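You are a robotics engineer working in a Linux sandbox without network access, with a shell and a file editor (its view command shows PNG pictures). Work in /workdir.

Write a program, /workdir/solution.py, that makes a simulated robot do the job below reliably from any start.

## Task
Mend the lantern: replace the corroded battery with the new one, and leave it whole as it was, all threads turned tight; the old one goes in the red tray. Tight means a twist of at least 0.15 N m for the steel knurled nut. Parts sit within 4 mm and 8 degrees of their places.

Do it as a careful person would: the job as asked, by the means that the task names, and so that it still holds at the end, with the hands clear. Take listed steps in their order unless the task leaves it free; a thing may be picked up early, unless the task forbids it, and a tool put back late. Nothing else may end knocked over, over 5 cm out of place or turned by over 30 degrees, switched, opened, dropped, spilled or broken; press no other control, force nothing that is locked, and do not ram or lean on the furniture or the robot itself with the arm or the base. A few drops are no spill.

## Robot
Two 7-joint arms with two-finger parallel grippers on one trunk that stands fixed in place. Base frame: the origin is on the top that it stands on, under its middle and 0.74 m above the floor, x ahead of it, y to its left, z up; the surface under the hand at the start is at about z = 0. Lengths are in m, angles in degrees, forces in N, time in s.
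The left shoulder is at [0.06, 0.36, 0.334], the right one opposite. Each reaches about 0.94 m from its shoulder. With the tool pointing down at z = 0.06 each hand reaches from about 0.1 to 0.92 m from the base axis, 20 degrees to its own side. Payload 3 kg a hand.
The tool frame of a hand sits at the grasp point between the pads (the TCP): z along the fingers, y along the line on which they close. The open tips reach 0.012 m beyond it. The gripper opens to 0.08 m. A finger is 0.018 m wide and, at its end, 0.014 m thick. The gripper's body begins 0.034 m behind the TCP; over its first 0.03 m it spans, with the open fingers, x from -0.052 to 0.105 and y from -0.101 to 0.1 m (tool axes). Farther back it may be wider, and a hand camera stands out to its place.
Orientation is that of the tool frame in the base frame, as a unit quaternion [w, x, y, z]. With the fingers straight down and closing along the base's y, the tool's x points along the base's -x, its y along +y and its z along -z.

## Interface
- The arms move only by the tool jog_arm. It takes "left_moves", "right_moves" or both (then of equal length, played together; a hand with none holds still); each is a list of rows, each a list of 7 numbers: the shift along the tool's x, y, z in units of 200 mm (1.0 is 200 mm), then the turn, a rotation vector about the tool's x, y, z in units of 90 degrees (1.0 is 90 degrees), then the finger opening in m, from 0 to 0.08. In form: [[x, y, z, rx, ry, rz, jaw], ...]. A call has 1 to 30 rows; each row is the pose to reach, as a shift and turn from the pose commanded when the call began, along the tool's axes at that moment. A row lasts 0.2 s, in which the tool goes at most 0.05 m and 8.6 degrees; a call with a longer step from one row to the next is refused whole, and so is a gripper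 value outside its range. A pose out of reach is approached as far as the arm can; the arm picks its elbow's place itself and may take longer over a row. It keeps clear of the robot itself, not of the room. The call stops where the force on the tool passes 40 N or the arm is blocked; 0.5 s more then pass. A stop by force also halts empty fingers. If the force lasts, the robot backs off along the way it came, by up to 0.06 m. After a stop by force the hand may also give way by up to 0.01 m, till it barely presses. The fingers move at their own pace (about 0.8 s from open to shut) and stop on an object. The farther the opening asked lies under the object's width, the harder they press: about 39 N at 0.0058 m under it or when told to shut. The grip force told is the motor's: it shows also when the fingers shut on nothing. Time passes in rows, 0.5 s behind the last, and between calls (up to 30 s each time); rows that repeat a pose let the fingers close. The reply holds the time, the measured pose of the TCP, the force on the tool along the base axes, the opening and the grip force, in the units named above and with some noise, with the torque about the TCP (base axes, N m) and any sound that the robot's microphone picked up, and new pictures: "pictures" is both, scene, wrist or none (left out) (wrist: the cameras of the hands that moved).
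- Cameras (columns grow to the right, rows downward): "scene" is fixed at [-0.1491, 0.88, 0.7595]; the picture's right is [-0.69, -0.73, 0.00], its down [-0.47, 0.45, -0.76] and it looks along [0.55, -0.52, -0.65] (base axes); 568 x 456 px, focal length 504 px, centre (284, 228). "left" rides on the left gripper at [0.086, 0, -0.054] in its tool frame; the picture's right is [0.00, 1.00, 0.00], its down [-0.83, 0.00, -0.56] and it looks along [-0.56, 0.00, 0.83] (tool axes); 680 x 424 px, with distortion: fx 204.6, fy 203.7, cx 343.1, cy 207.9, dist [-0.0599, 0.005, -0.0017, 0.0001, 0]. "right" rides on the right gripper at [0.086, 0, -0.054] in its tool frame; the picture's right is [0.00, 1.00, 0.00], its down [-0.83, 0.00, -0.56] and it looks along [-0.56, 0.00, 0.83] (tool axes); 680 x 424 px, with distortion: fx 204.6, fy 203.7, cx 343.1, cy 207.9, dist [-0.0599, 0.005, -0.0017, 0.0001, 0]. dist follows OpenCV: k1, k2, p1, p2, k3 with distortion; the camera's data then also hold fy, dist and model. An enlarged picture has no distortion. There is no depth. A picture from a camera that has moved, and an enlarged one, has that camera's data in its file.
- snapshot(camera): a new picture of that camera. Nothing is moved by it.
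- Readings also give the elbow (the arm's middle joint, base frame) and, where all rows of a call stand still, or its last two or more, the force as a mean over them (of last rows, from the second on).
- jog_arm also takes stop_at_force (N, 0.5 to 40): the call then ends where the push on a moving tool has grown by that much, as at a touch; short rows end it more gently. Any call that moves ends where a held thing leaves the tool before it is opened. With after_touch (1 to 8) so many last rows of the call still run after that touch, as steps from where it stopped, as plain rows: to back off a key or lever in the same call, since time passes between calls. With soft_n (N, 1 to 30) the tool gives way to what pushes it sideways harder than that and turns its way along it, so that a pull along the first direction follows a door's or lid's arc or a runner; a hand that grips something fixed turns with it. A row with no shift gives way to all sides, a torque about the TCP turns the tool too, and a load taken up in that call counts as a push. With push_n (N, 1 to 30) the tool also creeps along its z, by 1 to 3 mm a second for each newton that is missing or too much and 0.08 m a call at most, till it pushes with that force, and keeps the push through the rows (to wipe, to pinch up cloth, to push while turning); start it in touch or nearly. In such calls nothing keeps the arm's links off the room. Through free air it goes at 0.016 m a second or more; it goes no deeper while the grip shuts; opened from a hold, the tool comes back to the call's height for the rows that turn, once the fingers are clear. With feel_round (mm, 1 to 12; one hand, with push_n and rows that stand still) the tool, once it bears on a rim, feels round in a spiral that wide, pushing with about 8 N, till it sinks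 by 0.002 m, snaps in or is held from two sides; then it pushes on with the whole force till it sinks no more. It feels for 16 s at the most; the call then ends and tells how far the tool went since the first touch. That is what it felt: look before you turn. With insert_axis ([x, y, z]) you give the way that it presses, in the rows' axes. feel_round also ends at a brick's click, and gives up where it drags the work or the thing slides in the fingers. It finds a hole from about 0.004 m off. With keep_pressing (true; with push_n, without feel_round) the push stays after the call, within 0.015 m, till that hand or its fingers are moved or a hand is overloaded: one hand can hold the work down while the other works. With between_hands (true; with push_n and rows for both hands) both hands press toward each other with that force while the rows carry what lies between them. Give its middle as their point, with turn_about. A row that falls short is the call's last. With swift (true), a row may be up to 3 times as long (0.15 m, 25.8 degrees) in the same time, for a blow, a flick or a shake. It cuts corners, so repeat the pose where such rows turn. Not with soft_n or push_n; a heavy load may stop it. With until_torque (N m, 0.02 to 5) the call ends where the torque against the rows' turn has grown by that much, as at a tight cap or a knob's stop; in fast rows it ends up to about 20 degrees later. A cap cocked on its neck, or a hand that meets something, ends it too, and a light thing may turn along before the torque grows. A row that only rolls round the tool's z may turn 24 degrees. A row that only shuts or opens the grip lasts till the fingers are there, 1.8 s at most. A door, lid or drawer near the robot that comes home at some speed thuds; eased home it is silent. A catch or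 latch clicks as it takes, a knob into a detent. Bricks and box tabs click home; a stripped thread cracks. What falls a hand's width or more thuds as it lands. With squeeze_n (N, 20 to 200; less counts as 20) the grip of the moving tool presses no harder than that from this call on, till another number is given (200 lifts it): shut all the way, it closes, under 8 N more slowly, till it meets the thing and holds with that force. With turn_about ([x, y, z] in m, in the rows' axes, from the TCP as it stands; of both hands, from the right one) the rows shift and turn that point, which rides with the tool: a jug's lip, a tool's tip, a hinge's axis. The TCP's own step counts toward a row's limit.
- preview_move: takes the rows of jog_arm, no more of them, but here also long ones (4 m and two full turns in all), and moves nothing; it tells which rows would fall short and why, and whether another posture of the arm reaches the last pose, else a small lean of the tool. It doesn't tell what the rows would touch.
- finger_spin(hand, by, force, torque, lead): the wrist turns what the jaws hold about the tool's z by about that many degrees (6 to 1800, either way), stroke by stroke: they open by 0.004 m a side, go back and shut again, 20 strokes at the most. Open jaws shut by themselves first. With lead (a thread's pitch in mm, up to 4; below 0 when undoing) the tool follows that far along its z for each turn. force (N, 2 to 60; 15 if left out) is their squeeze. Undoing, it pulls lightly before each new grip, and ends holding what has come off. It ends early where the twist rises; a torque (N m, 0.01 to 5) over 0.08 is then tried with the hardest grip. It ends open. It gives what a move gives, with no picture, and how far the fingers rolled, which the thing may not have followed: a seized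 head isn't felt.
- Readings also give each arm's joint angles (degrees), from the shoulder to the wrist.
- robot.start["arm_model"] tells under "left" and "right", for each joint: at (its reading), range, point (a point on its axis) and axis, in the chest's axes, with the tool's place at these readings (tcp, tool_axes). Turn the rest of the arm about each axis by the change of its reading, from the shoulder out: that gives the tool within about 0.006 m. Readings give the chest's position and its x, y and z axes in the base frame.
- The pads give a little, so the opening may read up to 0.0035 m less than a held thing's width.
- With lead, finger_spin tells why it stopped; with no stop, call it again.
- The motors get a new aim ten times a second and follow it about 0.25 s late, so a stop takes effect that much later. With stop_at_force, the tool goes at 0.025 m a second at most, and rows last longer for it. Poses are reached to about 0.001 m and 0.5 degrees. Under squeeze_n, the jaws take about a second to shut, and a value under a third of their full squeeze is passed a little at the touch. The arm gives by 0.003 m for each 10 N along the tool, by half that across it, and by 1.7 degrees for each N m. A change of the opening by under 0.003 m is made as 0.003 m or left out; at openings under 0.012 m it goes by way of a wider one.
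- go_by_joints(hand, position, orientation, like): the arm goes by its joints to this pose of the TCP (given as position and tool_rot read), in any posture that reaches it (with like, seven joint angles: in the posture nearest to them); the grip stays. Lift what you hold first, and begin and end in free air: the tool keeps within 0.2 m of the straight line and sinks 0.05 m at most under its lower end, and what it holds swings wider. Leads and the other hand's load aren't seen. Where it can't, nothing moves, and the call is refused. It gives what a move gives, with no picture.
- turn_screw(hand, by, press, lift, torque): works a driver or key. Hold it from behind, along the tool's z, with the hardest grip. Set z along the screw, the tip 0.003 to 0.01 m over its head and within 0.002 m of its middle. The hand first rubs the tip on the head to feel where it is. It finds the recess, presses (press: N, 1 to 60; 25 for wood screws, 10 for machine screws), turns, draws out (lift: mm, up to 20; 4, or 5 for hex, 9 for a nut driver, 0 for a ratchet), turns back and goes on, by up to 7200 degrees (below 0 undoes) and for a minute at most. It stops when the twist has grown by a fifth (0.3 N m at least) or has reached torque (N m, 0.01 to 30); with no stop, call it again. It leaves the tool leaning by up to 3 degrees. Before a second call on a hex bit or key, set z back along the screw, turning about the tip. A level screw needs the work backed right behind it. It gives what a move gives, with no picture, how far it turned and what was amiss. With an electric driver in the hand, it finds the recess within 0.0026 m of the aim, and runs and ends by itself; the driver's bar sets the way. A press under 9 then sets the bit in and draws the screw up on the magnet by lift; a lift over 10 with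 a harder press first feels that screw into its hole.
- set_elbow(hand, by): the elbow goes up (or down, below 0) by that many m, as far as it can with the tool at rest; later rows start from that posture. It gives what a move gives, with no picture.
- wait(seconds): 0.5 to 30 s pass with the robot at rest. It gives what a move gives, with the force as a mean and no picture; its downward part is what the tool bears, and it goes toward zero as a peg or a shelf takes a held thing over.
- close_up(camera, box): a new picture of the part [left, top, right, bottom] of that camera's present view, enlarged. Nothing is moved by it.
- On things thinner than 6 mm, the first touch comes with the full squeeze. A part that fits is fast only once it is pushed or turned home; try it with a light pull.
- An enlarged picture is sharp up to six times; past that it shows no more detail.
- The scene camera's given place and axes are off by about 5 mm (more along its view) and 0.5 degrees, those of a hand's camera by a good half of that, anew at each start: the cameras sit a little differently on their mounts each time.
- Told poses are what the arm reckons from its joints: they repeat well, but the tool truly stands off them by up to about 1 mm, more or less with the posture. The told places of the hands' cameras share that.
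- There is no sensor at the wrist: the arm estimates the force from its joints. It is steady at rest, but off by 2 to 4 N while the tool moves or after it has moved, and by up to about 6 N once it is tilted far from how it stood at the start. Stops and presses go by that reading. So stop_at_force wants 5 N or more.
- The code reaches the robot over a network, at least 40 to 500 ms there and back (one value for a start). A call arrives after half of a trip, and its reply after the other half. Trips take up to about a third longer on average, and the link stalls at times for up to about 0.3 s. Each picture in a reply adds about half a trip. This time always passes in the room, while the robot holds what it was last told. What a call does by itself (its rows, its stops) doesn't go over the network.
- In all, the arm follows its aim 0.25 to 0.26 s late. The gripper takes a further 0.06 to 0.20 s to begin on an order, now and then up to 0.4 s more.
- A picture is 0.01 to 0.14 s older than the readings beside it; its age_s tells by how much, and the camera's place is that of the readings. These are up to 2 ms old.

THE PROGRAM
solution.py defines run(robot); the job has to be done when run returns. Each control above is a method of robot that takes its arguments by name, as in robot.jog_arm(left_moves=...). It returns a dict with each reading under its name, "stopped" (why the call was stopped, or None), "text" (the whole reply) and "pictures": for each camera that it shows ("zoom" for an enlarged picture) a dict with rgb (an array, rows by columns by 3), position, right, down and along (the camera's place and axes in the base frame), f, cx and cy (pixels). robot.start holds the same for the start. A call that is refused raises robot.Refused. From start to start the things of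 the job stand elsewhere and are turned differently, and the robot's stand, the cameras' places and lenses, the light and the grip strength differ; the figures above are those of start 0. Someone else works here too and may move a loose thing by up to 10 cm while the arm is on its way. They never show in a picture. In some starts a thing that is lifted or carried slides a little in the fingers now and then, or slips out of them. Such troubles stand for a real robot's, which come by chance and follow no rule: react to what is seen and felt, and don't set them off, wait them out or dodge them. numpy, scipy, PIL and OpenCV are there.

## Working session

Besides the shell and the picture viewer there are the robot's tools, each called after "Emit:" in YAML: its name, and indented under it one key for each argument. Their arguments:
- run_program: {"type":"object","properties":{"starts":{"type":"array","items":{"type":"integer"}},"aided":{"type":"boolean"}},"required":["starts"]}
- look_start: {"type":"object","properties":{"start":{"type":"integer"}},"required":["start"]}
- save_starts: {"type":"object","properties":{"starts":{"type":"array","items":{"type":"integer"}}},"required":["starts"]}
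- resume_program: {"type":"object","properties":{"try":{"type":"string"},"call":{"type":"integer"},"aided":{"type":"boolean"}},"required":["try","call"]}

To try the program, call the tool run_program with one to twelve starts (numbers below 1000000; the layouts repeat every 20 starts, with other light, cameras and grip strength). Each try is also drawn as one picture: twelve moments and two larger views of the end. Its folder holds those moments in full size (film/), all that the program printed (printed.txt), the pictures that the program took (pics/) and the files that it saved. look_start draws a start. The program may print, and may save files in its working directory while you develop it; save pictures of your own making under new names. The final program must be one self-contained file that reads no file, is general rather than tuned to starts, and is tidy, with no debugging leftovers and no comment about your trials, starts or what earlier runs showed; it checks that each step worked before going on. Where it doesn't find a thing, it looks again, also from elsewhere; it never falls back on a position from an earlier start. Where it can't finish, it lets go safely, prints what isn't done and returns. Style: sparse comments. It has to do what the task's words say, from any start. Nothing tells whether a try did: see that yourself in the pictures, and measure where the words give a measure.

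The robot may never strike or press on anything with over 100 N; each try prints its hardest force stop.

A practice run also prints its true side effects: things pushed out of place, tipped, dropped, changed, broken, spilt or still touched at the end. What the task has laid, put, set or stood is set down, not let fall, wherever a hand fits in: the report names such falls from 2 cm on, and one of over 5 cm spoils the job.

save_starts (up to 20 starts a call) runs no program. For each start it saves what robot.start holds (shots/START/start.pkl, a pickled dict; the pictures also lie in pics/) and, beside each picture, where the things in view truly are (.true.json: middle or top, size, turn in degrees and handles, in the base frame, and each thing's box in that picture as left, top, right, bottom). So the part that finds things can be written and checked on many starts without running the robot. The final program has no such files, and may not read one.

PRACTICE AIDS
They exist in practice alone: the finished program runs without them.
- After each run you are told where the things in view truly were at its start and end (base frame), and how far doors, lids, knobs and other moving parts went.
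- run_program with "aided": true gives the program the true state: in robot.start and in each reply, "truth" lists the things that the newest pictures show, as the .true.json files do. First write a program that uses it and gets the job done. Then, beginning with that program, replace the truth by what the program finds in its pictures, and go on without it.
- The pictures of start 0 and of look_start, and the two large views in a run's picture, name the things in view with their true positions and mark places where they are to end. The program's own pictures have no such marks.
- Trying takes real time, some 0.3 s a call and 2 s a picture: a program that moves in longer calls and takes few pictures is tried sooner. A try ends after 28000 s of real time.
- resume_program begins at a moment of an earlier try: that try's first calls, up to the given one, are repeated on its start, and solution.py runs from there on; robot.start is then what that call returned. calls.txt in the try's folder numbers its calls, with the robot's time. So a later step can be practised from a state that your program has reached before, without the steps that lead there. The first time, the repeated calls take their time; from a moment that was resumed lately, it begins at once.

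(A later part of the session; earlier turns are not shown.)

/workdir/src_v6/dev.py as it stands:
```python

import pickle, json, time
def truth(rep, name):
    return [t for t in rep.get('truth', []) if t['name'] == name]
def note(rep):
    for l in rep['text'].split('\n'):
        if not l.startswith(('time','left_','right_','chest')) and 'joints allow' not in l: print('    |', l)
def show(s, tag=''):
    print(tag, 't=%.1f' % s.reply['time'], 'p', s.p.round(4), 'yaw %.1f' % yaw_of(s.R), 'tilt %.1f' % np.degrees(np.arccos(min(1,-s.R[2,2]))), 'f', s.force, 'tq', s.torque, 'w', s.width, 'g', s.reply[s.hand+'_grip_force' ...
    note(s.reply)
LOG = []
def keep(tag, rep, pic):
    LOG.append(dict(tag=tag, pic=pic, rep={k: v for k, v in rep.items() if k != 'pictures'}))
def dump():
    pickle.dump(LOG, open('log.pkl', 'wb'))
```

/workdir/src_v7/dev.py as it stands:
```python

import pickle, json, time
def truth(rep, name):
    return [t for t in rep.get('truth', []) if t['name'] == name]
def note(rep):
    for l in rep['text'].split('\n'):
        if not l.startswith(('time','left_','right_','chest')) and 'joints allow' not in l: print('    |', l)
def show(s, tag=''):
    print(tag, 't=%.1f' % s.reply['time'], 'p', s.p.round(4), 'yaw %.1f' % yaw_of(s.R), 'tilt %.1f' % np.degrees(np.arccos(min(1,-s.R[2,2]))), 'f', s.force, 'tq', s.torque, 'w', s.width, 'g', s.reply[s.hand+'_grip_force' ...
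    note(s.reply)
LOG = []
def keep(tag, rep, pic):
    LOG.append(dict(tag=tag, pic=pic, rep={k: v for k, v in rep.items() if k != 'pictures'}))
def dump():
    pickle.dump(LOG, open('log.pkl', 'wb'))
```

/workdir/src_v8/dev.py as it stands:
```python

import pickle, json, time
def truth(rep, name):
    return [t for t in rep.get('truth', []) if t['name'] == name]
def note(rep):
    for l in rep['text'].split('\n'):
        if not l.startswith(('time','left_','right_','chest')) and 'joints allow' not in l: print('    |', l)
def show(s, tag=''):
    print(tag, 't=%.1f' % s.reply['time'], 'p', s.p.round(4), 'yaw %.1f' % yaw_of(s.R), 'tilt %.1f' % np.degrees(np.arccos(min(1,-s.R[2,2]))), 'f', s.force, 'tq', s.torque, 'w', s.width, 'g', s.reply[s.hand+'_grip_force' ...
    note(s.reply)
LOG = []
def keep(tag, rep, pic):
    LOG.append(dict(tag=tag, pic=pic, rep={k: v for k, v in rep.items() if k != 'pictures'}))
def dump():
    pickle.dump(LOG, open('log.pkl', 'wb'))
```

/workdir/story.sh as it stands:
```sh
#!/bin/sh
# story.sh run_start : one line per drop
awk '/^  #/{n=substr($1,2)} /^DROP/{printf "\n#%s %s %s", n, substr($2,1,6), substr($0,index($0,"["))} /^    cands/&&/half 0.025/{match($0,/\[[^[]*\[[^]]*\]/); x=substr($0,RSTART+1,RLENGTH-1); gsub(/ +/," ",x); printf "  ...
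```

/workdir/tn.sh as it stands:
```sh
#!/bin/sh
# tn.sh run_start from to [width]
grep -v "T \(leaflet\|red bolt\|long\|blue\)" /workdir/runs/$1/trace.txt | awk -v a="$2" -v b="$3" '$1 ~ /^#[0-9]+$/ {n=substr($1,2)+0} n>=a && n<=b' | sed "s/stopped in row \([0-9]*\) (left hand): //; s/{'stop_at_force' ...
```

```bash
cd /workdir && cat src/shape.py
```

```text
def box(x, y, z, corner=0.0):
    """Corner points in mm; x and y are half sizes or ranges, z is a range."""
    spans = [(-s, s) if np.isscalar(s) else s for s in (x, y, z)]
    rounding = [(1, 0, 0), (0, 1, 0), (0, 0, 1), (.707, .707, 0), (.707, 0, .707), (0, .707, .707)]
    return np.unique([[spans[k][s[k]] + (2 * s[k] - 1) * corner * (d[k] - 1) for k in range(3)]
                      for s in np.ndindex(2, 2, 2) for d in rounding], axis=0)


def ring(x, radius, z, n=24):
    a = np.arange(n) * 2 * np.pi / n
    return np.stack([x + radius * np.cos(a), radius * np.sin(a), np.full(n, float(z))], -1)


def lathe(x, *profile):
    return np.vstack([ring(x, radius, z) for radius, z in profile])


def patch(x, y, z):
    return np.array([[x[0], -y, z], [x[1], -y, z], [x[1], y, z], [x[0], y, z]], float)


def spread(a, b, counts):
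    """So many points along each of the lines from a to b, and the line that each lies on."""
    ends = np.cumsum(counts)
    at = np.arange(ends[-1])
    k = np.searchsorted(ends, at)
    return k, b[k] + (a - b)[k] * ((ends[k] - at) / counts[k])[:, None]


class Shape:
    """Convex pieces (colour, points in mm), and outlines on level faces with their colour on the left."""

    def __init__(self, pieces, marks=()):
        self.pieces, self.marks, self.planes, edges, tints = pieces, marks, [], [], []
        for colour, points in pieces:
            hull = ConvexHull(points / 1000)
            self.planes.append(np.unique(hull.equations.round(6), axis=0))
            for i, k in np.ndindex(len(hull.simplices), 3):
                j = hull.neighbors[i, k]
                m, n = hull.equations[[i, j], :3]
                if j > i and m @ n < 0.9999:
                    edges.append([*hull.points[np.delete(hull.simplices[i], k)], m, n, (m + n) / 2])
                    tints.append(COLOURS.index(colour))
        for colour, points in marks:
            facing = UP if points[0, 2] > 0 else -UP
            for a, b in zip(points / 1000, np.roll(points, -1, 0) / 1000):
                edges.append([a, b, facing, facing, np.cross(b - a, UP) / np.linalg.norm(b - a)])
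                tints.append(COLOURS.index(colour))
        self.a, self.b, self.m, self.n, self.out = np.array(edges).transpose(1, 0, 2)
        self.tint, self.bend = np.array(tints), np.sum(self.m * self.n, 1)
        self.corners = np.vstack([points for _, points in pieces]) / 1000
        self.middle = (self.corners.min(0) + self.corners.max(0)) / 2
        self.radius = np.linalg.norm(self.corners - self.middle, axis=1).max()

    def lying(self, R):
        """The pose that is turned by R and touches the bench, with its middle over the origin."""
        return Pose([*-R[:2] @ self.middle, -np.min(self.corners @ R[2])], R)

    def hides(self, points, eye):
        hidden = np.zeros(len(points), bool)
        for planes in self.planes:
            start = points @ planes[:, :3].T + planes[:, 3] + 0.0002
            rise = (eye - points) @ planes[:, :3].T
            t = -start / np.where(np.abs(rise) < 1e-12, 1e-12, rise)
            hidden |= np.where(rise < 0, t, 0).max(1, initial=0) < np.where(rise >= 0, t, 1).min(1, initial=1)
        return hidden

    @cached_property
    def cloud(self):
        points = np.linspace(self.a, self.b, 11).reshape(-1, 3)
        points = np.vstack([points * [k, k, 1] for k in (1, 0.5, 0)])
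        return points[np.unique((points / 0.012).round(), axis=0, return_index=True)[1]]

    def top(self, pose, points):
        """The height of the upper side at each point's place, and its colour (-1: the shape is not there)."""
        height, tint = np.zeros(points.shape[:-1]), np.full(points.shape[:-1], -1)
        for (colour, _), planes in zip(self.pieces, self.planes):
            slope = planes[:, :3] @ pose.R[2]
            slope[np.abs(slope) < 1e-6] = 1e-9
            z = -(pose.local(points * [1, 1, 0]) @ planes[:, :3].T + planes[:, 3]) / slope
            top = np.where(slope > 0, z, 9).min(-1)
            higher = top > np.maximum(np.where(slope < 0, z, -9).max(-1), height)
            height[higher], tint[higher] = top[higher], COLOURS.index(colour)
        return height, tint

    def from_above(self, pose):
        """Points on the upper side with their colours, and points just beside the shape."""
        corners = pose.place(self.corners)
        low, high = corners.min(0), corners.max(0)
        cell = np.sqrt(np.prod((high - low)[:2])) / 14
        points = grid((low + high) / 2, (high - low) / 2 + 2.5 * cell, cell, 0.0)
        points[..., 2], tint = self.top(pose, points)
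        own = pose.local(points)
        for colour, outline in self.marks:
            a = outline / 1000
            left = np.cross(np.roll(a, -1, 0) - a, own[..., None, :] - a)[..., 2] > 0
            tint[left.all(2) & (np.abs(own[..., 2] - a[0, 2]) < 0.002)] = COLOURS.index(colour)
        gap, nearest = ndimage.distance_transform_edt(tint < 0, return_indices=True)
        points[..., 2] = points[tuple(nearest)][..., 2]
        return points[tint >= 0], tint[tint >= 0], points[(gap > 1.2) & (gap < 2.3)]

    def facing(self, eye):
        """Which edges show from the eye, and which of them are creases."""
        first, second = (eye @ normal.T > np.sum(self.a * normal, 1) for normal in (self.m, self.n))
        crease = first & second & (self.bend < 0.5)
        return (first != second) | crease | (first & (self.bend == 1)), crease

    def outline(self, pose, view, spacing, others=()):
        """Points on the edges in view, the outward way in the picture, and the colour that ends there (-1: none)."""
        shown, crease = self.facing(pose.local(view.camera().p))
        shown = np.flatnonzero(shown)
        a, b = pose.place(self.a[shown]), pose.place(self.b[shown])
        k, points = spread(a, b, np.linalg.norm(view.project(a) - view.project(b), axis=1).clip(1e-6, 600) / spacing)
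        uv = view.project(points)
        across = (view.project(points + (b - a)[k] * 0.01) - uv)[:, ::-1] * [-1, 1]
        outward = view.project(points + self.out[shown[k]] @ pose.R.T * 1e-4) - uv
        across *= (np.sign(np.sum(across * outward, 1)) / (np.linalg.norm(across, axis=1) + 1e-12))[:, None]
        keep = view.inside(uv) & view.unhidden(points, [(self, pose), *others])
        return points[keep], across[keep], np.where(crease, -1, self.tint)[shown[k]][keep]


def nearest_edges(view, uv, across, tint, reach):
    """For each point the offset in pixels to the likeliest edge across it, and a weight for that."""
    offsets = np.arange(-reach - 3, reach + 3.1, 0.5)
    line = uv[:, None] + offsets[:, None] * across[:, None]
    side = across[:, None, ::-1] * [-1, 1]
    profile = sum(lookup(view.smooth, line + k * side) for k in (-1.2, 0, 1.2)) / 3
    slope = np.linalg.norm(profile[:, 6:-4] - profile[:, 4:-6], axis=2)
    before, here, after = slope[:, :-2], slope[:, 1:-1], slope[:, 2:]
    strength = here / (profile[:, 6:-6].mean(2) + 40)
    agrees = np.zeros_like(here)
    for k in set(tint) - {-1}:
        colour = lookup(view.colours[k], line[tint == k])
        agrees[tint == k] = colour[:, 1:-11] - colour[:, 11:-1]
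    peak = (here > before) & (here >= after) & (strength > 0.025) & view.inside(line[:, 6:-6])
    worth = peak * strength / (strength + 0.1) * np.clip(0.25 + agrees, 0.03, 1)
    offsets = offsets[6:-6]
    k = np.argmax(worth * np.exp(-0.5 * (offsets / (0.7 * reach)) ** 2), 1)
    i = np.arange(len(uv))
    bow = np.minimum(before - 2 * here + after, -1e-6)[i, k]
    return offsets[k] + np.clip(0.25 * (before - after)[i, k] / bow, -0.5, 0.5), worth[i, k]


FLAT = np.diag([0.02, 0.02, 0, 0, 0, 0.3])
FREE = np.diag([0.01, 0.01, 0.01, 0.3, 0.3, 0.3])
SLID = np.diag([0, 0, 0.005, 0, 0, 0])
STUCK = np.diag([0.001, 0.001, 0.02, 0.05, 0.05, 0.02])
MOUNT = np.array([0.003, 0.003, 0.003, 0.006, 0.006, 0.006])


def fit(shape, pose, views, doubt=FLAT, others=(), reach=0.004, calibrate=False):
    """Move the pose till the shape's edges lie on the pictures'; returns it and the share that do."""
    moved, share, lens = np.zeros(6), 0.0, views[0].lens
    for stage in (1, 1, 0.7, 0.5, 0.35, 0.25, 0.15, 0.1, 0, 0):
        H, g = np.eye(12), -np.concatenate([moved, lens.mount / MOUNT * calibrate])
        hits, total = 0.0, 1e-9
        for view in views:
            scale = view.focal[0] / np.linalg.norm(pose.place(shape.corners.mean(0)) - view.camera().p)
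            span = int(np.clip(reach * stage * scale, 2, 30))
            points, across, tint = shape.outline(pose, view, 3, others)
            if len(points) < 5:
                continue
            uv = view.project(points)
            offset, worth = nearest_edges(view, uv, across, tint, span)
            shifts = [view.project(pose.nudged(d * 1e-3).place(pose.local(points))) for d in doubt.T]
            shifts += [view.project(points, d * 1e-3) for d in np.diag(MOUNT)] if calibrate else [uv] * 6
            J = np.sum((np.array(shifts) - uv) * across, 2).T * 1e3
            weight = worth / (1 + (offset / (0.35 * span)) ** 2) / span
            H += J.T @ (J * weight[:, None])
            g += J.T @ (offset * weight)
            hits += np.sum((worth > 0) & (np.abs(offset) < max(1.0, 0.0005 * scale)))
            total += len(points)
        step = np.linalg.solve(H, g)
        pose, moved, share = pose.nudged(doubt @ step[:6]), moved + step[:6], hits / total
        lens.mount += step[6:] * MOUNT
    return pose, share


def best_fit(shape, guesses, view, doubt=FLAT, others=(), reach=0.004):
    best = (None, -1.0)
    for guess in guesses:
        best = max(best, fit(shape, guess, [view], doubt, others, reach), key=lambda found: found[1])
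        if best[1] > 0.8:
            break
    return best


def aligned(shape, pose, views, others, reach=0.01):
    """The pose, shifted along the bench and turned a little, at which the most edges lie on the pictures' edges."""
    middle = Pose(pose.place(shape.middle))
    turns = [middle.turned(angle) @ middle.inverse() for angle in (0, -4, 4)]
    shifts, score = grid((0, 0), (reach, reach), reach / 5, 0.0).reshape(-1, 3), np.zeros((3, 121))
    for view in views:
        scale = view.focal[0] / np.linalg.norm(middle.p - view.camera().p)
        points, across, tint = shape.outline(pose, view, max(3, scale / 400), others)
        if len(points):
            uv = view.project(np.array([turned.place(points) for turned in turns])[:, None] + shifts[:, None])
            inner, outer = (uv + side * across * max(1.2, scale * reach / 7) for side in (-1, 1))
            step = np.linalg.norm(lookup(view.smooth, inner) - lookup(view.smooth, outer), axis=-1)
            agrees = np.zeros_like(step)
            for k in set(tint) - {-1}:
                agrees[..., tint == k] = np.subtract(*(lookup(view.colours[k], at[:, :, tint == k]) for at in (inner, outer)))
            score += np.sum(step / (step + 25) * np.clip(0.5 + agrees, 0, 1), -1)
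    i, j = np.unravel_index(score.argmax(), score.shape)
    return Pose(shifts[j]) @ turns[i] @ pose


def likeness(sight, views, R=np.eye(3), places=np.zeros((1, 3))):
    """How well the colours seen agree with a shape's sight from above, turned by R and moved to each of the places."""
    points, tint, beside = sight
    kinds, counts = np.unique(tint, return_counts=True)
    scores, weights = [], []
    for view in views:
        uv = view.project(places[:, None] + points @ R.T)
        shares = [lookup(view.colours[k], uv[:, tint == k]).mean(1) for k in kinds]
        spill = lookup(view.colours[kinds[counts.argmax()]], view.project(places[:, None] + beside @ R.T)).mean(1)
        inner = np.exp(np.average(np.log(np.array(shares) + 0.05), 0, np.sqrt(counts)))
        scores.append(inner * (1 - 0.8 * spill))
        weights.append(view.inside(uv).mean(1) ** 2)
    return np.sum(np.multiply(scores, weights), 0) / (np.sum(weights, 0) + 0.3)


def search(shape, rest, views, centre, half, others, period, odds):
    """The likeliest poses of the shape resting that way within half of the centre, on the bench or on the others."""
    sight = points, tint, _ = shape.from_above(rest)
    cell = min(np.ptp(points[:, :2], axis=0).min() / 6, 0.008)
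    places = grid(centre, half, cell, 0.0)
    places[..., 2] = np.max([places[..., 2], *[other.top(pose, places)[0] for other, pose in others]], 0)
    key = points[tint == tint.min()]
    seen = [lookup(v.colours[tint.min()], v.project(places + UP * np.median(key[:, 2])), np.nan) for v in views]
    away = ndimage.distance_transform_edt(np.nansum(np.subtract(seen, 0.5), 0) <= 0) * cell
    places = places[away < np.hypot(*key[:, :2].T).min() + 1.5 * cell]
    places = places[odds(places) > 0]
    places = places[::len(places) // 3000 + 1]
    period = period if abs(rest.R[2, 2]) > 0.99 else 360
    yaws = np.arange(0, period, max(12, 60 * cell / np.abs(points[:, :2]).max()))
    scores = np.array([likeness(sight, views, turn('z', yaw), places) for yaw in yaws]) if len(places) else np.zeros(1)
    found = []
    while len(found) < 4 and scores.max() > 0.2:
        weighed = scores * (scores > 0.2) * odds(places)
        i, j = np.unravel_index(weighed.argmax(), scores.shape)
        found.append((weighed.max(), standing(*places[j], yaws[i]) @ rest))
        scores[np.ix_(np.abs(wrap(yaws - yaws[i], period)) < 30, np.linalg.norm(places - places[j], axis=1) < 0.02)] = 0
    return found


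def on_edges(shape, poses, view, width):
    """For each of a stack of poses, how well its outline lies within width of edges of its colour."""
    length = np.linalg.norm(shape.b - shape.a, axis=1)
    k, points = spread(shape.a, shape.b, 100 * length / length.sum())
    eyes = np.einsum('ni,nij->nj', view.camera().p - poses.p, poses.R)
    shown, crease = (flags[:, k] for flags in shape.facing(eyes))
    across = np.cross((shape.b - shape.a)[k], eyes[:, None] - points)
    across *= (width * np.sign(np.sum(across * shape.out[k], -1)) / np.linalg.norm(across, axis=-1))[..., None]
    sides = [view.project(poses.place(points + side * across)) for side in (-1, 1)]
    step = np.linalg.norm(np.subtract(*(lookup(view.smooth, uv) for uv in sides)), axis=-1)
    inner, outer = (lookup(view.colours[shape.tint[0]], uv) for uv in sides)
    return np.average(inner * step / (step + 25) * (1 - 0.5 * outer * ~crease) * view.inside(sides[1]), 1, shown)


def search_askew(shape, views, centre):
    """The likeliest pose of the shape turned anyhow near the centre, and that pose upside down."""
    rng, half = np.random.default_rng(0), min(shape.radius, 0.03)
    middles = centre * [1, 1, 0] + rng.uniform([-half, -half, 0], [half, half, 0.16], (30000, 3))
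    odds = np.prod([lookup(view.colours[shape.tint[0]], view.project(middles)) + 0.1 for view in views], 0)
    middles, turns = rng.choice(middles, 10000, p=odds / odds.sum()), Rotation.random(10000, rng).as_matrix()
    for width in np.geomspace(0.16, 0.03, 9):
        poses = Pose(middles - turns @ shape.middle, turns)
        score = np.sum([on_edges(shape, poses, view, width * shape.radius) for view in views], 0)
        sunk = poses.p[:, 2] + np.min(turns[:, 2] @ shape.corners.T, 1) < -2 * width * shape.radius
        best = np.repeat(np.argsort(sunk - score / len(views))[:200], 10)
        middles = rng.normal(middles[best], 0.6 * width * shape.radius)
        turns = spin(rng.normal(0, 0.8 * width, middles.shape)) @ turns[best]
    return [poses[best[0]] @ Pose(shape.middle, turn('x', angle)) @ Pose(-shape.middle) for angle in (0, 180)]


def judge(shape, guess, views, others, doubt=FLAT):
    """A score from edges and colours, the share of edges found, and the pose after a fit."""
    pose, share = fit(shape, aligned(shape, guess, views, others) if doubt is FLAT else guess, views, doubt, others, 0.006)
    return share * likeness(shape.from_above(pose), views)[0], share, pose
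```

```bash
cd /workdir && for s in 230 231 232 236; do ./story.sh 044_start$s 900; done; cat src/trace.py | head -110
```

```text
 ML
#95 nut [-0.017  0.002  0.134] studs0.48 !111(no grip on the nut) !121(no grip on the nut) !131(no grip on the nut) !141(no grip on the nut) !151(no grip on the nut) !161(no grip on the nut) !171(no grip on the nut) !181(no grip on the nut) !191(no grip on the nut) !191(no grip on the nut)
 ML G {0.48 0.82 r0 [461 639 52]}
#318 nut [ 0.017 -0.002  0.134] studs0.26 {0.40 0.64 r0 [354 403 73]} {0.12 0.25 r1 [481 285 11]} {0.15 0.35 r1 [490 356 23]} {0.19 0.38 r1 [491 356 21]} {0.16 0.32 r1 [491 356 11]} {0.16 0.31 r1 [500 457 11]} {0.13 0.28 r1 [511 557 11]} {0.18 0.34 r1 [500 457 11]} {0.09 0.18 r1 [386 97 11]} {0.07 0.22 r1 [ 69 275 11]} {0.11 0.24 r1 [480 271 11]} {0.35 0.80 r0 [379 400 138]} {0.03 0.13 r2 [394 368 132]} !453(the nut is not where it was) studs0.36 {0.51 0.72 r0 [355 404 73]} {0.14 0.28 r1 [481 284 11]} {0.09 0.23 r1 [498 462 23]} {0.07 0.29 r1 [506 478 11]} {0.12 0.24 r1 [478 256 11]} {0.17 0.33 r1 [491 356 11]} {0.12 0.25 r1 [512 558 11]} {} {0.09 0.18 r0 [411 94 7]} {0.10 0.28 r1 [ 60 449 11]} {0.10 0.26 r0 [488 304 7]} {0.16 0.34 r1 [491 356 21]} !564(the nut is nowhere to be seen) studs0.35 {0.49 0.70 r0 [355 404 73]} {0.12 0.26 r1 [481 285 11]} {0.08 0.21 r1 [498 461 23]} {0.16 0.32 
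 ML
#95 nut [-0.017  0.002  0.134] studs0.50 !111(no grip on the nut) !121(no grip on the nut) !131(no grip on the nut) !141(no grip on the nut) !151(no grip on the nut) !161(no grip on the nut) !171(no grip on the nut) !181(no grip on the nut) !191(no grip on the nut) !191(no grip on the nut)
 ML G {0.55 0.82 r0 [309 159 52]}
#317 nut [ 0.017 -0.002  0.134] studs0.38 {0.44 0.73 r0 [353 405 73]} {0.36 0.83 r0 [378 394 138]} {} !366(the nut is not where it was) studs0.34 {0.51 0.72 r0 [353 404 73]} {0.14 0.28 r1 [513 429 11]} {0.19 0.36 r1 [520 329 11]} {0.13 0.32 r1 [507 526 11]} {0.15 0.29 r1 [512 429 11]} {} {0.13 0.26 r1 [523 238 11]} {0.11 0.29 r1 [ 60 449 11]} {} {0.16 0.45 r1 [415 277 11]} {0.13 0.51 r1 [412 278 21]} {0.06 0.30 r1 [375 358 136]} !478(the nut is nowhere to be seen) studs0.42 {0.52 0.74 r0 [352 404 73]} {0.11 0.24 r1 [510 471 11]} {0.15 0.29 r1 [512 429 11]} {0.19 0.39 r1 [505 530 11]} {0.17 0.35 r1 [512 433 11]} {0.19 0.35 r1 [520 328 11]} {0.12 0.25 r1 [524 235 11]} {} {0.09 0.27 r1 [ 67 446 11]} {} {0.14 0.39 r1 [415 277 11]} {0.06 0.30 r1 [369 457 136]} {0.06 0.26 r1 [385 361 136]} !597(the nut is nowhere to be seen) studs0.40 {0.50 0.72 r0 [352 404 73]} {0.15 0.29 r1 [512 429 11]} {0.
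#822 nut [-0.02  -0.023  0.135] studs0.53 G !834(the nut is not where it was) {0.18 0.36 r1 [505 530 11]} {0.11 0.26 r1 [512 596 21]} {0.14 0.31 r1 [486 774 11]} {0.16 0.27 r1 [381 804 11]} {0.19 0.31 r1 [378 839 11]} {0.04 0.13 r1 [647 752 36]} {} {0.07 0.22 r1 [750 778 11]} {0.07 0.20 r1 [747 763 11]} {0.32 0.74 r0 [377 395 138]} {0.67 0.78 r0 [349 422 132]} G {0.69 0.79 r0 [419 680 7]} !1001(the lantern is not where it was) {0.35 0.64 r0 [327 414 73]} !1112(the lantern is not where it was) {0.36 0.61 r0 [337 451 73]} !1137(the lantern is not where it was) !1141(the arm fell short) !1145(the arm fell short) !1149(the arm fell short) !1153(the arm fell short) !1153(the arm fell short)


import pickle, json, time, traceback, sys
TR = open('trace.txt', 'w', buffering=1)
QUIET = False
def tr(*a): print(*a, file=TR)
np.set_printoptions(precision=4, suppress=True, linewidth=200)
STATE = dict(n=0, t=0, truth={}, job=None, pic=0, fits=[])
WATCH = ('orange lantern', 'new battery', 'lantern hood', 'lantern handle', 'steel knurled nut', 'red tray', 'corroded', 'contact', 'leaflet', 'red bolt', 'long valve', 'blue gauge')
def tilt_of(R): return np.degrees(np.arccos(np.clip(R[2, 2], -1, 1)))
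class Proxy:
    def __init__(s, robot): s._r = robot; s.start = robot.start; s.Refused = robot.Refused
    def __getattr__(s, name):
        f = getattr(s._r, name)
        def call(**kw):
            rep = f(**kw); STATE['n'] += 1; STATE['t'] = rep.get('time', STATE['t'])
            extra = [l for l in rep['text'].split('\n') if not l.startswith(('time', 'left_', 'right_', 'chest')) and 'joints allow' not in l and l.strip()]
            opts = {k: v for k, v in kw.items() if not k.endswith('moves')}
            if name in ('snapshot', 'close_up'):
                STATE['pic'] = STATE['n']; STATE['last'] = list(rep['pictures'].values())[0]
                tr('  #%d %s' % (STATE['n'], name), opts.get('box', ''))
            elif 'left_position' in rep:
                w, x, y, z = rep['left_tool_rot']; R = Rotation.from_quat([x, y, z, w]).as_matrix()
                tr('  #%d t%.0f %s%d' % (STATE['n'], STATE['t'], name[:3], len(kw.get('left_moves', []))), opts or '', rep['left_position'], 'yaw %.1f tilt %.1f' % (wrap(yaw_of(R)), 180 - tilt_of(R)), 'f', rep['left_ft_force'], 'tz', rep['left_ft_torque'][2], 'w', rep['left_width'], 'q', np.round(rep['left_joint angles'][:3]).astype(int), ('STOP ' + str(rep['stopped'])[:60]) if rep['stopped'] else '', ' | '.join(l for l in extra if not l.startswith('stopped')))
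            else: tr('  #%d %s' % (STATE['n'], name), ' | '.join(extra))
            if name in ('snapshot', 'close_up'):
                now = {}; STATE.setdefault('alltruth', []).append([t for t in rep.get('truth', []) if 'centre' in t])
                for t in rep.get('truth', []):
                    if any(k in t['name'] for k in WATCH) and 'centre' in t: now.setdefault(t['name'], []).append((*t['centre'], t['yaw'], t['tilt']))
                    new = [e for e in v if e not in STATE['truth'].get(k, [])[-3:]]
                    if new: tr('      T', k, *new); STATE['truth'][k] = STATE['truth'].get(k, [])[-2:] + new if k in ('leaflet', 'steel knurled nut') else new
            return rep
        return call
def shape_name(shape):
    return next((k for k, v in globals().items() if v is shape), {6: 'HOODED', 11: 'LIDDED', 13: 'WHOLE'}.get(len(shape.pieces), 'OTHER'))
_fit = fit
def note_fit(by, shape, pose, out, share, views, others, calibrate=False):
    tr('    fit', shape_name(shape), by, out.p, 'yaw %.1f tilt %.1f' % (out.yaw, tilt_of(out.R)), 'moved', (1000 * (out.p - pose.p)).round(1), '%.1f' % wrap(out.yaw - pose.yaw), 'share %.2f' % share, ('mount %s' % (views[0].lens.mount * 1000).round(1)) if calibrate else '')
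    STATE['fits'].append(dict(call=STATE['n'], by=by, shape=shape_name(shape), start=(pose.p, pose.R), out=(out.p, out.R), share=share, mount=views[0].lens.mount.copy(), cast=views[0].lens.cast.copy(),
                              others=[(shape_name(s), p.p, p.R) for s, p in others], views=[getattr(v, 'call', None) for v in views], hands=[getattr(v, 'hand', None) for v in views]))
def fit(shape, pose, views, *a, **kw):
    out, share = _fit(shape, pose, views, *a, **kw)
    by = sys._getframe(1).f_code.co_name
    if by not in ('judge', '_best_fit', 'best_fit'): note_fit(by, shape, pose, out, share, views, kw.get('others', a[1] if len(a) > 1 else ()), kw.get('calibrate'))
    return out, share
_best_fit = best_fit
def best_fit(shape, guesses, view, *a, **kw):
    out, share = _best_fit(shape, guesses, view, *a, **kw)
    note_fit(sys._getframe(1).f_code.co_name, shape, guesses[0], out, share, [view], kw.get('others', a[1] if len(a) > 1 else ()))
    return out, share
_cands = Job.candidates
def _c(self, part, views, centre, half, rests, *a):
    t = time.process_time(); out = _cands(self, part, views, centre, half, rests, *a)
    def which(p): return int(np.argmax([r.R[2] @ p.R[2] for r in part.rests]))
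    tr('    cands', part.name, 'half', half[0], '%.1fs' % (time.process_time() - t), *['[%.2f %.2f r%d %s]' % (a, b, which(p), (p.place(part.shape.middle) * 1000).round().astype(int)) for a, b, p in out[:4]])
    STATE.setdefault('finds', []).append(dict(call=STATE['n'], part=self.parts.index(part), views=[v.call for v in views], hands=[v.hand for v in views], centre=centre, half=half, mount=self.lens.mount.copy(), cast=self.lens.cast.copy(),
        poses=[p.pose and (p.pose.p, p.pose.R) for p in self.parts], mounted=[self.parts.index(p) for p in self.mounted], truth=STATE.get('alltruth', [])[-3:]))
    return out
Job.candidates = _c
_next_grip = Job.next_grip
def _bg(self, part):
    t = time.process_time(); g, place = _next_grip(self, part)
    tool = part.pose @ g
    tr('    grip', 'plain' if g is part.grip else 'regrasp' if place else 'skew', (g.p * 1000).round(), 'w %.4f' % g.width, 'lean %.0f' % (180 - tilt_of(tool.R)), 'effort %.2f' % self.effort(self.room(part), tool, g.opening), '%.1fs' % (time.process_time() - t))
    if place: note_place(self, part, *place, g, g.opening, t)
    return g, place
Job.next_grip = _bg
def note_place(self, part, rel, rest, hold, opening, t):
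    tool = rel @ hold
    tr('    parking', rest.p, 'rest', int(np.argmax([r.R[2] @ rest.R[2] for r in part.rests])), 'tip %.0f' % rel.apart(rest)[1], 'lean %.0f' % (180 - tilt_of(tool.R)), 'cz %.1f' % (rest @ hold).R[2, 1], 'effort %.2f' % self.effort(self.room(part), tool, opening), '%.1fs' % (time.process_time() - t))
_parking = Job.free_place
def _pk(self, part, hold):
    t = time.process_time(); place = _parking(self, part, hold); note_place(self, part, *place, hold, hold.opening, t)
    return place
Job.free_place = _pk
def traced(name):
    f = getattr(Job, name)
    def g(self, *a, **kw):
        if name != 'picture': tr(name.upper(), *[x.name for x in a if isinstance(x, Part)], 't%.0f' % STATE['t'])
        out = f(self, *a, **kw)
        if name == 'picture': out.call = STATE['n']; out.hand = (self.arm.width, self.arm.tool.p, self.arm.tool.R)
        return out
    setattr(Job, name, g)
for _n in 'wrench picture survey calibrate move_lantern return_lantern take_off park pick_up put_on screw_on set_down find recover free_hand see_on_studs remove refit discard examine set_right lift square_up give_up fetch shift look_on_lantern bare_hood'.split():
    if hasattr(Job, _n): traced(_n)
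_see_hold = Job.see_hold
def _sh(self):
    before = self.hold
    _see_hold(self)
    tr('    slide', ((self.hold.p - before.p) * 1000).round(1))
Job.see_hold = _sh
_init = Job.__init__
def _i(self, robot): _init(self, robot); STATE['job'] = self
Job.__init__ = _i
_tinit = Exception.__init__
def _t(self, *a): _tinit(self, *a); tr('!!', type(self).__name__, *a); QUIET or print('!! #%d' % STATE['n'], str(a[0])[:60])
Trouble.__init__ = _t
_run = run
def run(robot):
    try: _run(Proxy(robot))
    except Exception: tr(traceback.format_exc()); print(traceback.format_exc()[-600:])
    finally:
        pickle.dump(STATE['fits'], open('fits.pkl', 'wb')); pickle.dump(STATE.get('finds', []), open('finds.pkl', 'wb')); STATE['job'].bench and pickle.dump(STATE['job'].bench.height, open('height.pkl', 'wb')); print('t=%.0f calls=%d' % (STATE['t'], STATE['n']))
```

```bash
cd /workdir && cat src/camera.py src/motion.py
```

```text
COLOURS = ('green', 'orange', 'red', 'dark', 'steel', 'casing', 'copper', 'bench', 'yellow')
BENCH = np.array([-0.055, 0.115])


def ramp(value, zero, one):
    return np.clip((value - zero) / (one - zero), 0, 1)


def chroma(rgb):
    return -np.diff(np.log(rgb + 8), axis=-1)


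class Lens:
    """What is learnt about a camera: how it sits off its told place, and its colour cast."""

    def __init__(self):
        self.mount, self.cast = np.zeros(6), np.zeros(2)


class View:
    def __init__(self, picture, lens, hidden_by=()):
        self.rgb = np.array(picture['rgb'][..., :3], np.float32)
        self.smooth = cv2.GaussianBlur(self.rgb, (0, 0), 0.8)
        self.size = np.array(self.rgb.shape[1::-1])
        axes = np.array([picture['right'], picture['down'], picture['along']], float)
        self.told = Pose(picture['position'], Rotation.from_matrix(axes.T).as_matrix())
        self.focal = np.array([picture['f'], picture.get('fy') or picture['f']], float)
        self.centre = np.array([picture['cx'], picture['cy']], float)
        self.dist = np.array(picture.get('dist', np.zeros(5)), float)
        self.lens, self.hidden_by = lens, list(hidden_by)

    @cached_property
    def colours(self):
        """How much each pixel looks like each of COLOURS."""
        level = self.smooth.mean(2)
        rg, gb = np.moveaxis(chroma(self.smooth) - self.lens.cast, 2, 0)
        tint = np.hypot(rg, gb)
        off_bench = np.hypot((gb - rg - BENCH[1] + BENCH[0]) / 2, (rg + gb - BENCH.sum()) / 2.5)
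        bench = ramp(off_bench, 0.055, 0.025) * ramp(level, 50, 75)
        green = ramp(rg, -0.15, -0.32)
        yellow = ramp(gb - rg, 0.15, 0.25) * ramp(rg + gb, 0.1, 0.2) * ramp(rg, -0.15, -0.08) * ramp(level, 50, 75)
        return np.array([
            green,
            ramp(rg, 0.2, 0.4) * ramp(gb - 0.4 * rg, -0.03, 0.1),
            ramp(rg, 0.25, 0.5) * ramp(gb - 0.4 * rg, 0.05, -0.08),
            ramp(level, 160, 60) * ramp(tint, 0.4, 0.2) * (1 - bench),
            np.maximum(ramp(level, 70, 110) * ramp(tint, 0.25, 0.12) * ramp(gb - rg, 0.14, 0.07), ramp(level, 215, 240)),
            np.max([ramp(tint, 0.35, 0.2) * (1 - bench), green, yellow], 0),
            np.maximum(ramp(rg + gb, 0.1, 0.3), ramp(level, 215, 240)),
            bench,
            yellow], np.float32)

    @cached_property
    def bare(self):
        level = self.smooth.mean(2)
        spotless = ramp(level / (cv2.morphologyEx(level, cv2.MORPH_CLOSE, np.ones((13, 13))) + 1), 0.6, 0.8)
        return cv2.erode(cv2.medianBlur(self.colours[-2] + self.colours[-1], 5) * spotless, np.ones((3, 3)))

    def depth_of_colour(self, points):
        """The share of the points that look black or green."""
        level = self.smooth.mean(2)
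        black = ramp(level / np.average(level, weights=self.colours[-2] + 1e-6), 0.6, 0.4)
        return lookup(np.maximum(black, self.colours[0]), self.project(points)).mean()

    def camera(self, extra=0.0):
        d = self.lens.mount + extra
        return self.told @ Pose(d[:3], spin(d[3:]))

    def project(self, points, extra=0.0):
        q = self.camera(extra).local(points)
        depth = np.maximum(q[..., 2], 1e-4)
        x, y = q[..., 0] / depth, q[..., 1] / depth
        k1, k2, p1, p2, k3 = self.dist
        r = np.minimum(x * x + y * y, 9.0)
        gain = 1 + r * (k1 + r * (k2 + r * k3))
        uv = np.stack([x * gain + 2 * p1 * x * y + p2 * (r + 2 * x * x),
                       y * gain + p1 * (r + 2 * y * y) + 2 * p2 * x * y], -1)
        return np.clip(uv * self.focal + self.centre, -1e4, 1e4)

    def inside(self, uv, margin=2):
        return np.all((uv > margin) & (uv < self.size - 1 - margin), -1)

    def unhidden(self, points, things):
        eye, seen = self.camera().p, np.ones(len(points), bool)
        for shape, pose in [*things, *self.hidden_by]:
            seen &= ~shape.hides(pose.local(points), pose.local(eye))
        return seen


def lookup(image, uv, outside=0.0):
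    flat = uv.astype(np.float32).reshape(-1, uv.shape[-2], 2)
    out = cv2.remap(image, flat, None, cv2.INTER_LINEAR, borderValue=(outside,) * 4)
    return out.reshape(uv.shape[:-1] + image.shape[2:])


def grid(centre, half, cell, z):
    x = centre[0] + np.arange(-half[0], half[0] + cell / 2, cell)
    y = centre[1] + np.arange(-half[1], half[1] + cell / 2, cell)
    return np.stack(np.broadcast_arrays(x[:, None], y[None, :], z), -1)
from contextlib import suppress
from functools import cached_property, lru_cache, partial
from itertools import product
from operator import itemgetter

import cv2
import numpy as np
from scipy import ndimage
from scipy.spatial import ConvexHull
from scipy.spatial.transform import Rotation

UP = np.array([0.0, 0.0, 1.0])
DOWN = np.diag([-1.0, 1.0, -1.0])


class Trouble(Exception):
    pass


def turn(axis, degrees):
    return Rotation.from_euler(axis, degrees, degrees=True).as_matrix()


def down(yaw, pitch=0.0):
    """Fingers down, hand camera looking toward yaw; pitch leans the wrist that way too."""
    return turn('z', yaw) @ turn('y', pitch) @ DOWN


def wrap(angle, period=360.0):
    return (angle + period / 2) % period - period / 2


def heading(v):
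    return np.degrees(np.arctan2(v[..., 1], v[..., 0]))


def yaw_of(R):
    return heading(R[..., 1]) - 90


def lean_of(R):
    return np.arccos(np.clip(-R[..., 2, 2], -1, 1))


def rotvec(R):
    return Rotation.from_matrix(R).as_rotvec()


def spin(v):
    return Rotation.from_rotvec(v).as_matrix()


class Pose:
    """A pose; for weighing many at once, p and R may be stacks."""

    def __init__(self, p, R=np.eye(3)):
        self.p, self.R = np.array(p, float), R

    def __matmul__(self, other):
        return Pose(self.p + (self.R @ other.p[..., None])[..., 0], self.R @ other.R)

    def __getitem__(self, index):
        return Pose(self.p[index], self.R[index])

    @property
    def origin(self):
        return self.p if self.p.ndim == 1 else self.p[:, None]

    def place(self, points):
        return np.asarray(points, float) @ np.swapaxes(self.R, -1, -2) + self.origin

    def local(self, points):
        return (np.asarray(points, float) - self.origin) @ self.R

    def inverse(self):
        return Pose(self.local(np.zeros(3)), self.R.T)

    def nudged(self, d):
        return Pose(self.p + d[:3], spin(d[3:]) @ self.R)

    def way_to(self, other):
        return np.concatenate([other.p - self.p, rotvec(other.R @ self.R.T)])

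    def apart(self, other):
        """Distance and angle."""
        d = self.way_to(other)
        return np.array([np.linalg.norm(d[:3]), np.degrees(np.linalg.norm(d[3:]))])

    def raised(self, height):
        return Pose(self.p + UP * height, self.R)

    def at_least(self, z):
        return self.raised(max(z - self.p[2], 0))

    def backed(self, length):
        return Pose(self.p - self.R[..., 2] * length, self.R)

    def turned(self, degrees):
        return Pose(self.p, turn('z', degrees) @ self.R)

    @property
    def yaw(self):
        return heading(self.R[:, 0])


def standing(x, y, z=0.0, yaw=0.0):
    return Pose([x, y, z], turn('z', yaw))


def every(places, turns):
    return Pose(np.repeat(places, len(turns), 0), np.tile(turns, (len(places), 1, 1)))


class Arm:
    WRIST, CRANK = 0.207, 0.088
    FOREARM = np.array([(inward, right, rise) for right in np.linspace(-0.07, 0.13, 7)
                        for inward, rise in ((0.03, -0.02), (0.05, -0.05), (0.09, -0.065), (0.14, -0.045), (0.18, -0.01))])

    def __init__(self, robot, hand):
        self.robot, self.hand, self.jaw = robot, hand, 0.08
        self.shoulder = np.add(robot.start['chest position'], robot.start['arm_model'][hand]['point'][0])
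        self.mid_roll = -45 if hand == 'left' else 45
        self.read(robot.start)
        self.aim = self.tool

    def read(self, reply):
        w, x, y, z = reply[self.hand + '_tool_rot']
        self.tool = Pose(reply[self.hand + '_position'], Rotation.from_quat([x, y, z, w]).as_matrix())
        self.width, self.load = reply[self.hand + '_width'], reply[self.hand + '_ft_force'][2]
        self.joints = np.array(reply[self.hand + '_joint angles'])
        return reply['stopped']

    def reaches(self, tool, margin=0.0):
        """Whether the tool can stand so, and come there from above."""
        to_shoulder = np.array([self.shoulder - tool.backed(self.WRIST).p - UP * rise for rise in np.linspace(0, 0.16, 5)])
        along = np.sum(to_shoulder * tool.R[..., 2], -1)
        span = np.hypot(along, np.sqrt(np.sum(to_shoulder ** 2, -1) - along ** 2) - self.CRANK)
        roll = wrap(yaw_of(tool.R) - heading(tool.p - self.shoulder) - self.mid_roll)
        within = (span > 0.219 + margin) & (span < 0.67 - margin) & (along > -0.75 * span)
        return within.all(0) & (np.abs(roll) < 154 - 800 * margin)

    def underside(self, tool, opening):
        """Points under the hand, the wrist and the forearm."""
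        wrist = tool.backed(self.WRIST).p
        inward = (self.shoulder - wrist) * [1, 1, 0]
        inward /= np.linalg.norm(inward, axis=-1, keepdims=True)
        axes = np.stack(np.broadcast_arrays(inward, np.cross(UP, inward), UP), -1)
        return np.concatenate([tool.place(hand_points(opening)), Pose(wrist, axes).place(self.FOREARM)], -2)

    def polar(self, pose):
        """The wrist's bearing, distance and height from the shoulder, the tool's lean, and its roll."""
        wrist = pose.backed(self.WRIST).p - self.shoulder
        R = turn('z', -heading(wrist)) @ pose.R
        lean = np.cross(R[:, 2], UP)
        lean /= np.sinc(lean_of(R) / np.pi)
        roll = wrap(yaw_of(spin(-lean) @ R) - self.mid_roll)
        return np.array([heading(wrist), np.hypot(*wrist[:2]), wrist[2], *lean, roll])

    def from_polar(self, bearing, distance, height, *lean_and_roll):
        *lean, roll = lean_and_roll
        arm = Pose(self.shoulder, turn('z', bearing)) @ Pose([distance, 0, height], spin(lean) @ down(roll + self.mid_roll))
        return arm.backed(-self.WRIST)

    def steps(self, way, step, arc=False):
        """Poses along the way, no more than step apart; with arc, the way leads round the shoulder."""
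        poses = []
        for start, end in zip(way, way[1:]):
            def pose(t):
                if arc:
                    return self.from_polar(*(self.polar(start) * (1 - t) + self.polar(end) * t))
                return start.nudged(start.way_to(end) * t)

            pace = 100 * np.max([pose(t).apart(pose(t + 0.01)) for t in (0, 0.5, 0.99)], 0)
            n = max(1, int(np.ceil(np.max(pace / [step, min(8.0, step * 400)]))))
            poses += [pose(k / n) for k in range(1, n + 1)]
        return poses

    def row(self, pose, jaw):
        step = self.aim.inverse() @ pose
        return [*(step.p / 0.2).tolist(), *(rotvec(step.R) / (np.pi / 2)).tolist(), float(jaw)]

    def jog(self, poses_and_jaws, pressing=False, **options):
        """Returns whether a touch ended the move. Rows count from the commanded pose, which aim keeps track of."""
        rows = [self.row(*item) for item in poses_and_jaws]
        stopped = self.read(self.robot.jog_arm(**{self.hand + '_moves': rows}, **options))
        self.aim, self.jaw = poses_and_jaws[-1]
        miss = np.max(self.aim.apart(self.tool) / [0.002, 1.7]) * (not pressing)
        self.aim = self.aim.nudged(self.aim.way_to(self.tool) * (1.0 if stopped or miss > 1 else 0.0 if pressing else 0.3))
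        if stopped and 'force on the tool changed' in stopped:
            return True
        if stopped or miss > 3:
            raise Trouble(stopped or 'the arm fell short')
        return False

    def go(self, *way, jaw=None, step=0.04, arc=False, **options):
        poses = self.steps([self.aim, *way], step, arc)
        jaw = self.jaw if jaw is None else jaw
        return any(self.jog([(pose, jaw) for pose in poses[k:k + 30]], **options) for k in range(0, len(poses), 30))

    def unwind(self, limit):
        """Back to the pose and posture of the start, if the shoulder has wound itself up beyond the limit."""
        if abs(self.joints[0]) > limit:
            self.go(self.aim.at_least(0.4))
            position, orientation, like = (self.robot.start[f'{self.hand}_{key}'] for key in ('position', 'tool_rot', 'joint angles'))
            self.read(self.robot.go_by_joints(hand=self.hand, position=position, orientation=orientation, like=like))
            self.aim = self.tool

    def grip(self, jaw):
        self.jog([(self.aim, jaw)] * 2)
```

```bash
cd /workdir && ./tn.sh 044_start236 330 367 | grep -v "^  #.* jog" | cut -c1-190; cat pv.py | head -30
```

```text
  #330 close_up [117, 56, 517, 305]
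  #332 close_up [169, 81, 523, 302]
    cands lantern half 0.025 1.9s [0.44 0.73 r0 [353 405  73]] [0.17 0.41 r0 [351 418  73]] [0.09 0.25 r0 [365 424  73]] [0.09 0.24 r0 [382 414  73]]
FIND nut t780
  #335 close_up [187, 59, 533, 274]
  #337 close_up [125, 17, 549, 281]
  #339 close_up [145, 47, 517, 280]
    cands nut half 0.13 3.2s [0.15 0.34 r2 [378 394 138]] [0.14 0.30 r0 [512 430   7]] [0.13 0.61 r2 [404 441   7]] [0.11 0.48 r1 [521 252  29]]
EXAMINE nut t799
  #342 close_up [269, 138, 423, 234]
  #344 close_up [254, 132, 411, 230]
  #346 close_up [268, 138, 422, 234]
    cands nut half 0.025 1.0s [0.36 0.83 r0 [378 394 138]] [0.23 0.53 r1 [377 392 142]] [0.22 0.48 r1 [378 392 142]] [0.19 0.51 r1 [378 395 142]]
BARE_HOOD t819
REMOVE handle t819
TAKE_OFF handle t819
  #349 close_up [176, 65, 520, 280]
    fit LIDDED fit_lantern [0.3754 0.4079 0.    ] yaw -82.3 tilt 0.0 moved [-0.2  0.2  0. ] 0.1 share 0.67 
    fit HANDLE see [0.376 0.408 0.125] yaw -82.2 tilt 0.0 moved [ 0. -0.  0.] 0.1 share 0.93 
  #353 snapshot 
      T steel knurled nut (0.378, 0.395, 0.138, -66.0, 0)
    parking [0.46 0.65 0.  ] rest 0 tip 0 lean 0 cz 0.0 effort 0.01 0.2s
SET_DOWN t835
  #360 close_up [224, 127, 471, 281]
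      T lantern handle (0.461, 0.65, 0.022, -100.0, 0)
      T steel knurled nut (0.38, 0.18, 0.007, 159.0, 0) (0.459, 0.637, 0.013, -84.0, 0)
    fit HANDLE see [0.4605 0.6501 0.    ] yaw -100.0 tilt 0.0 moved [0.5 0.1 0. ] 0.0 share 0.96 
EXAMINE nut t853
  #362 close_up [270, 138, 424, 235]
  #364 close_up [255, 131, 412, 229]
  #366 close_up [269, 138, 423, 234]
    cands nut half 0.025 0.2s
!! Trouble the nut is not where it was
RECOVER t869
FREE_HAND t869
import sys
from dev import *
from mont import mont
out,cols,scale=sys.argv[1],int(sys.argv[2]),float(sys.argv[3]); files=[]; run=None
for a in sys.argv[4:]:
    if 'start' in a: run='runs/'+a
    else: files.append(pic_path(run,int(a)))
mont(files,out,cols,scale)
```

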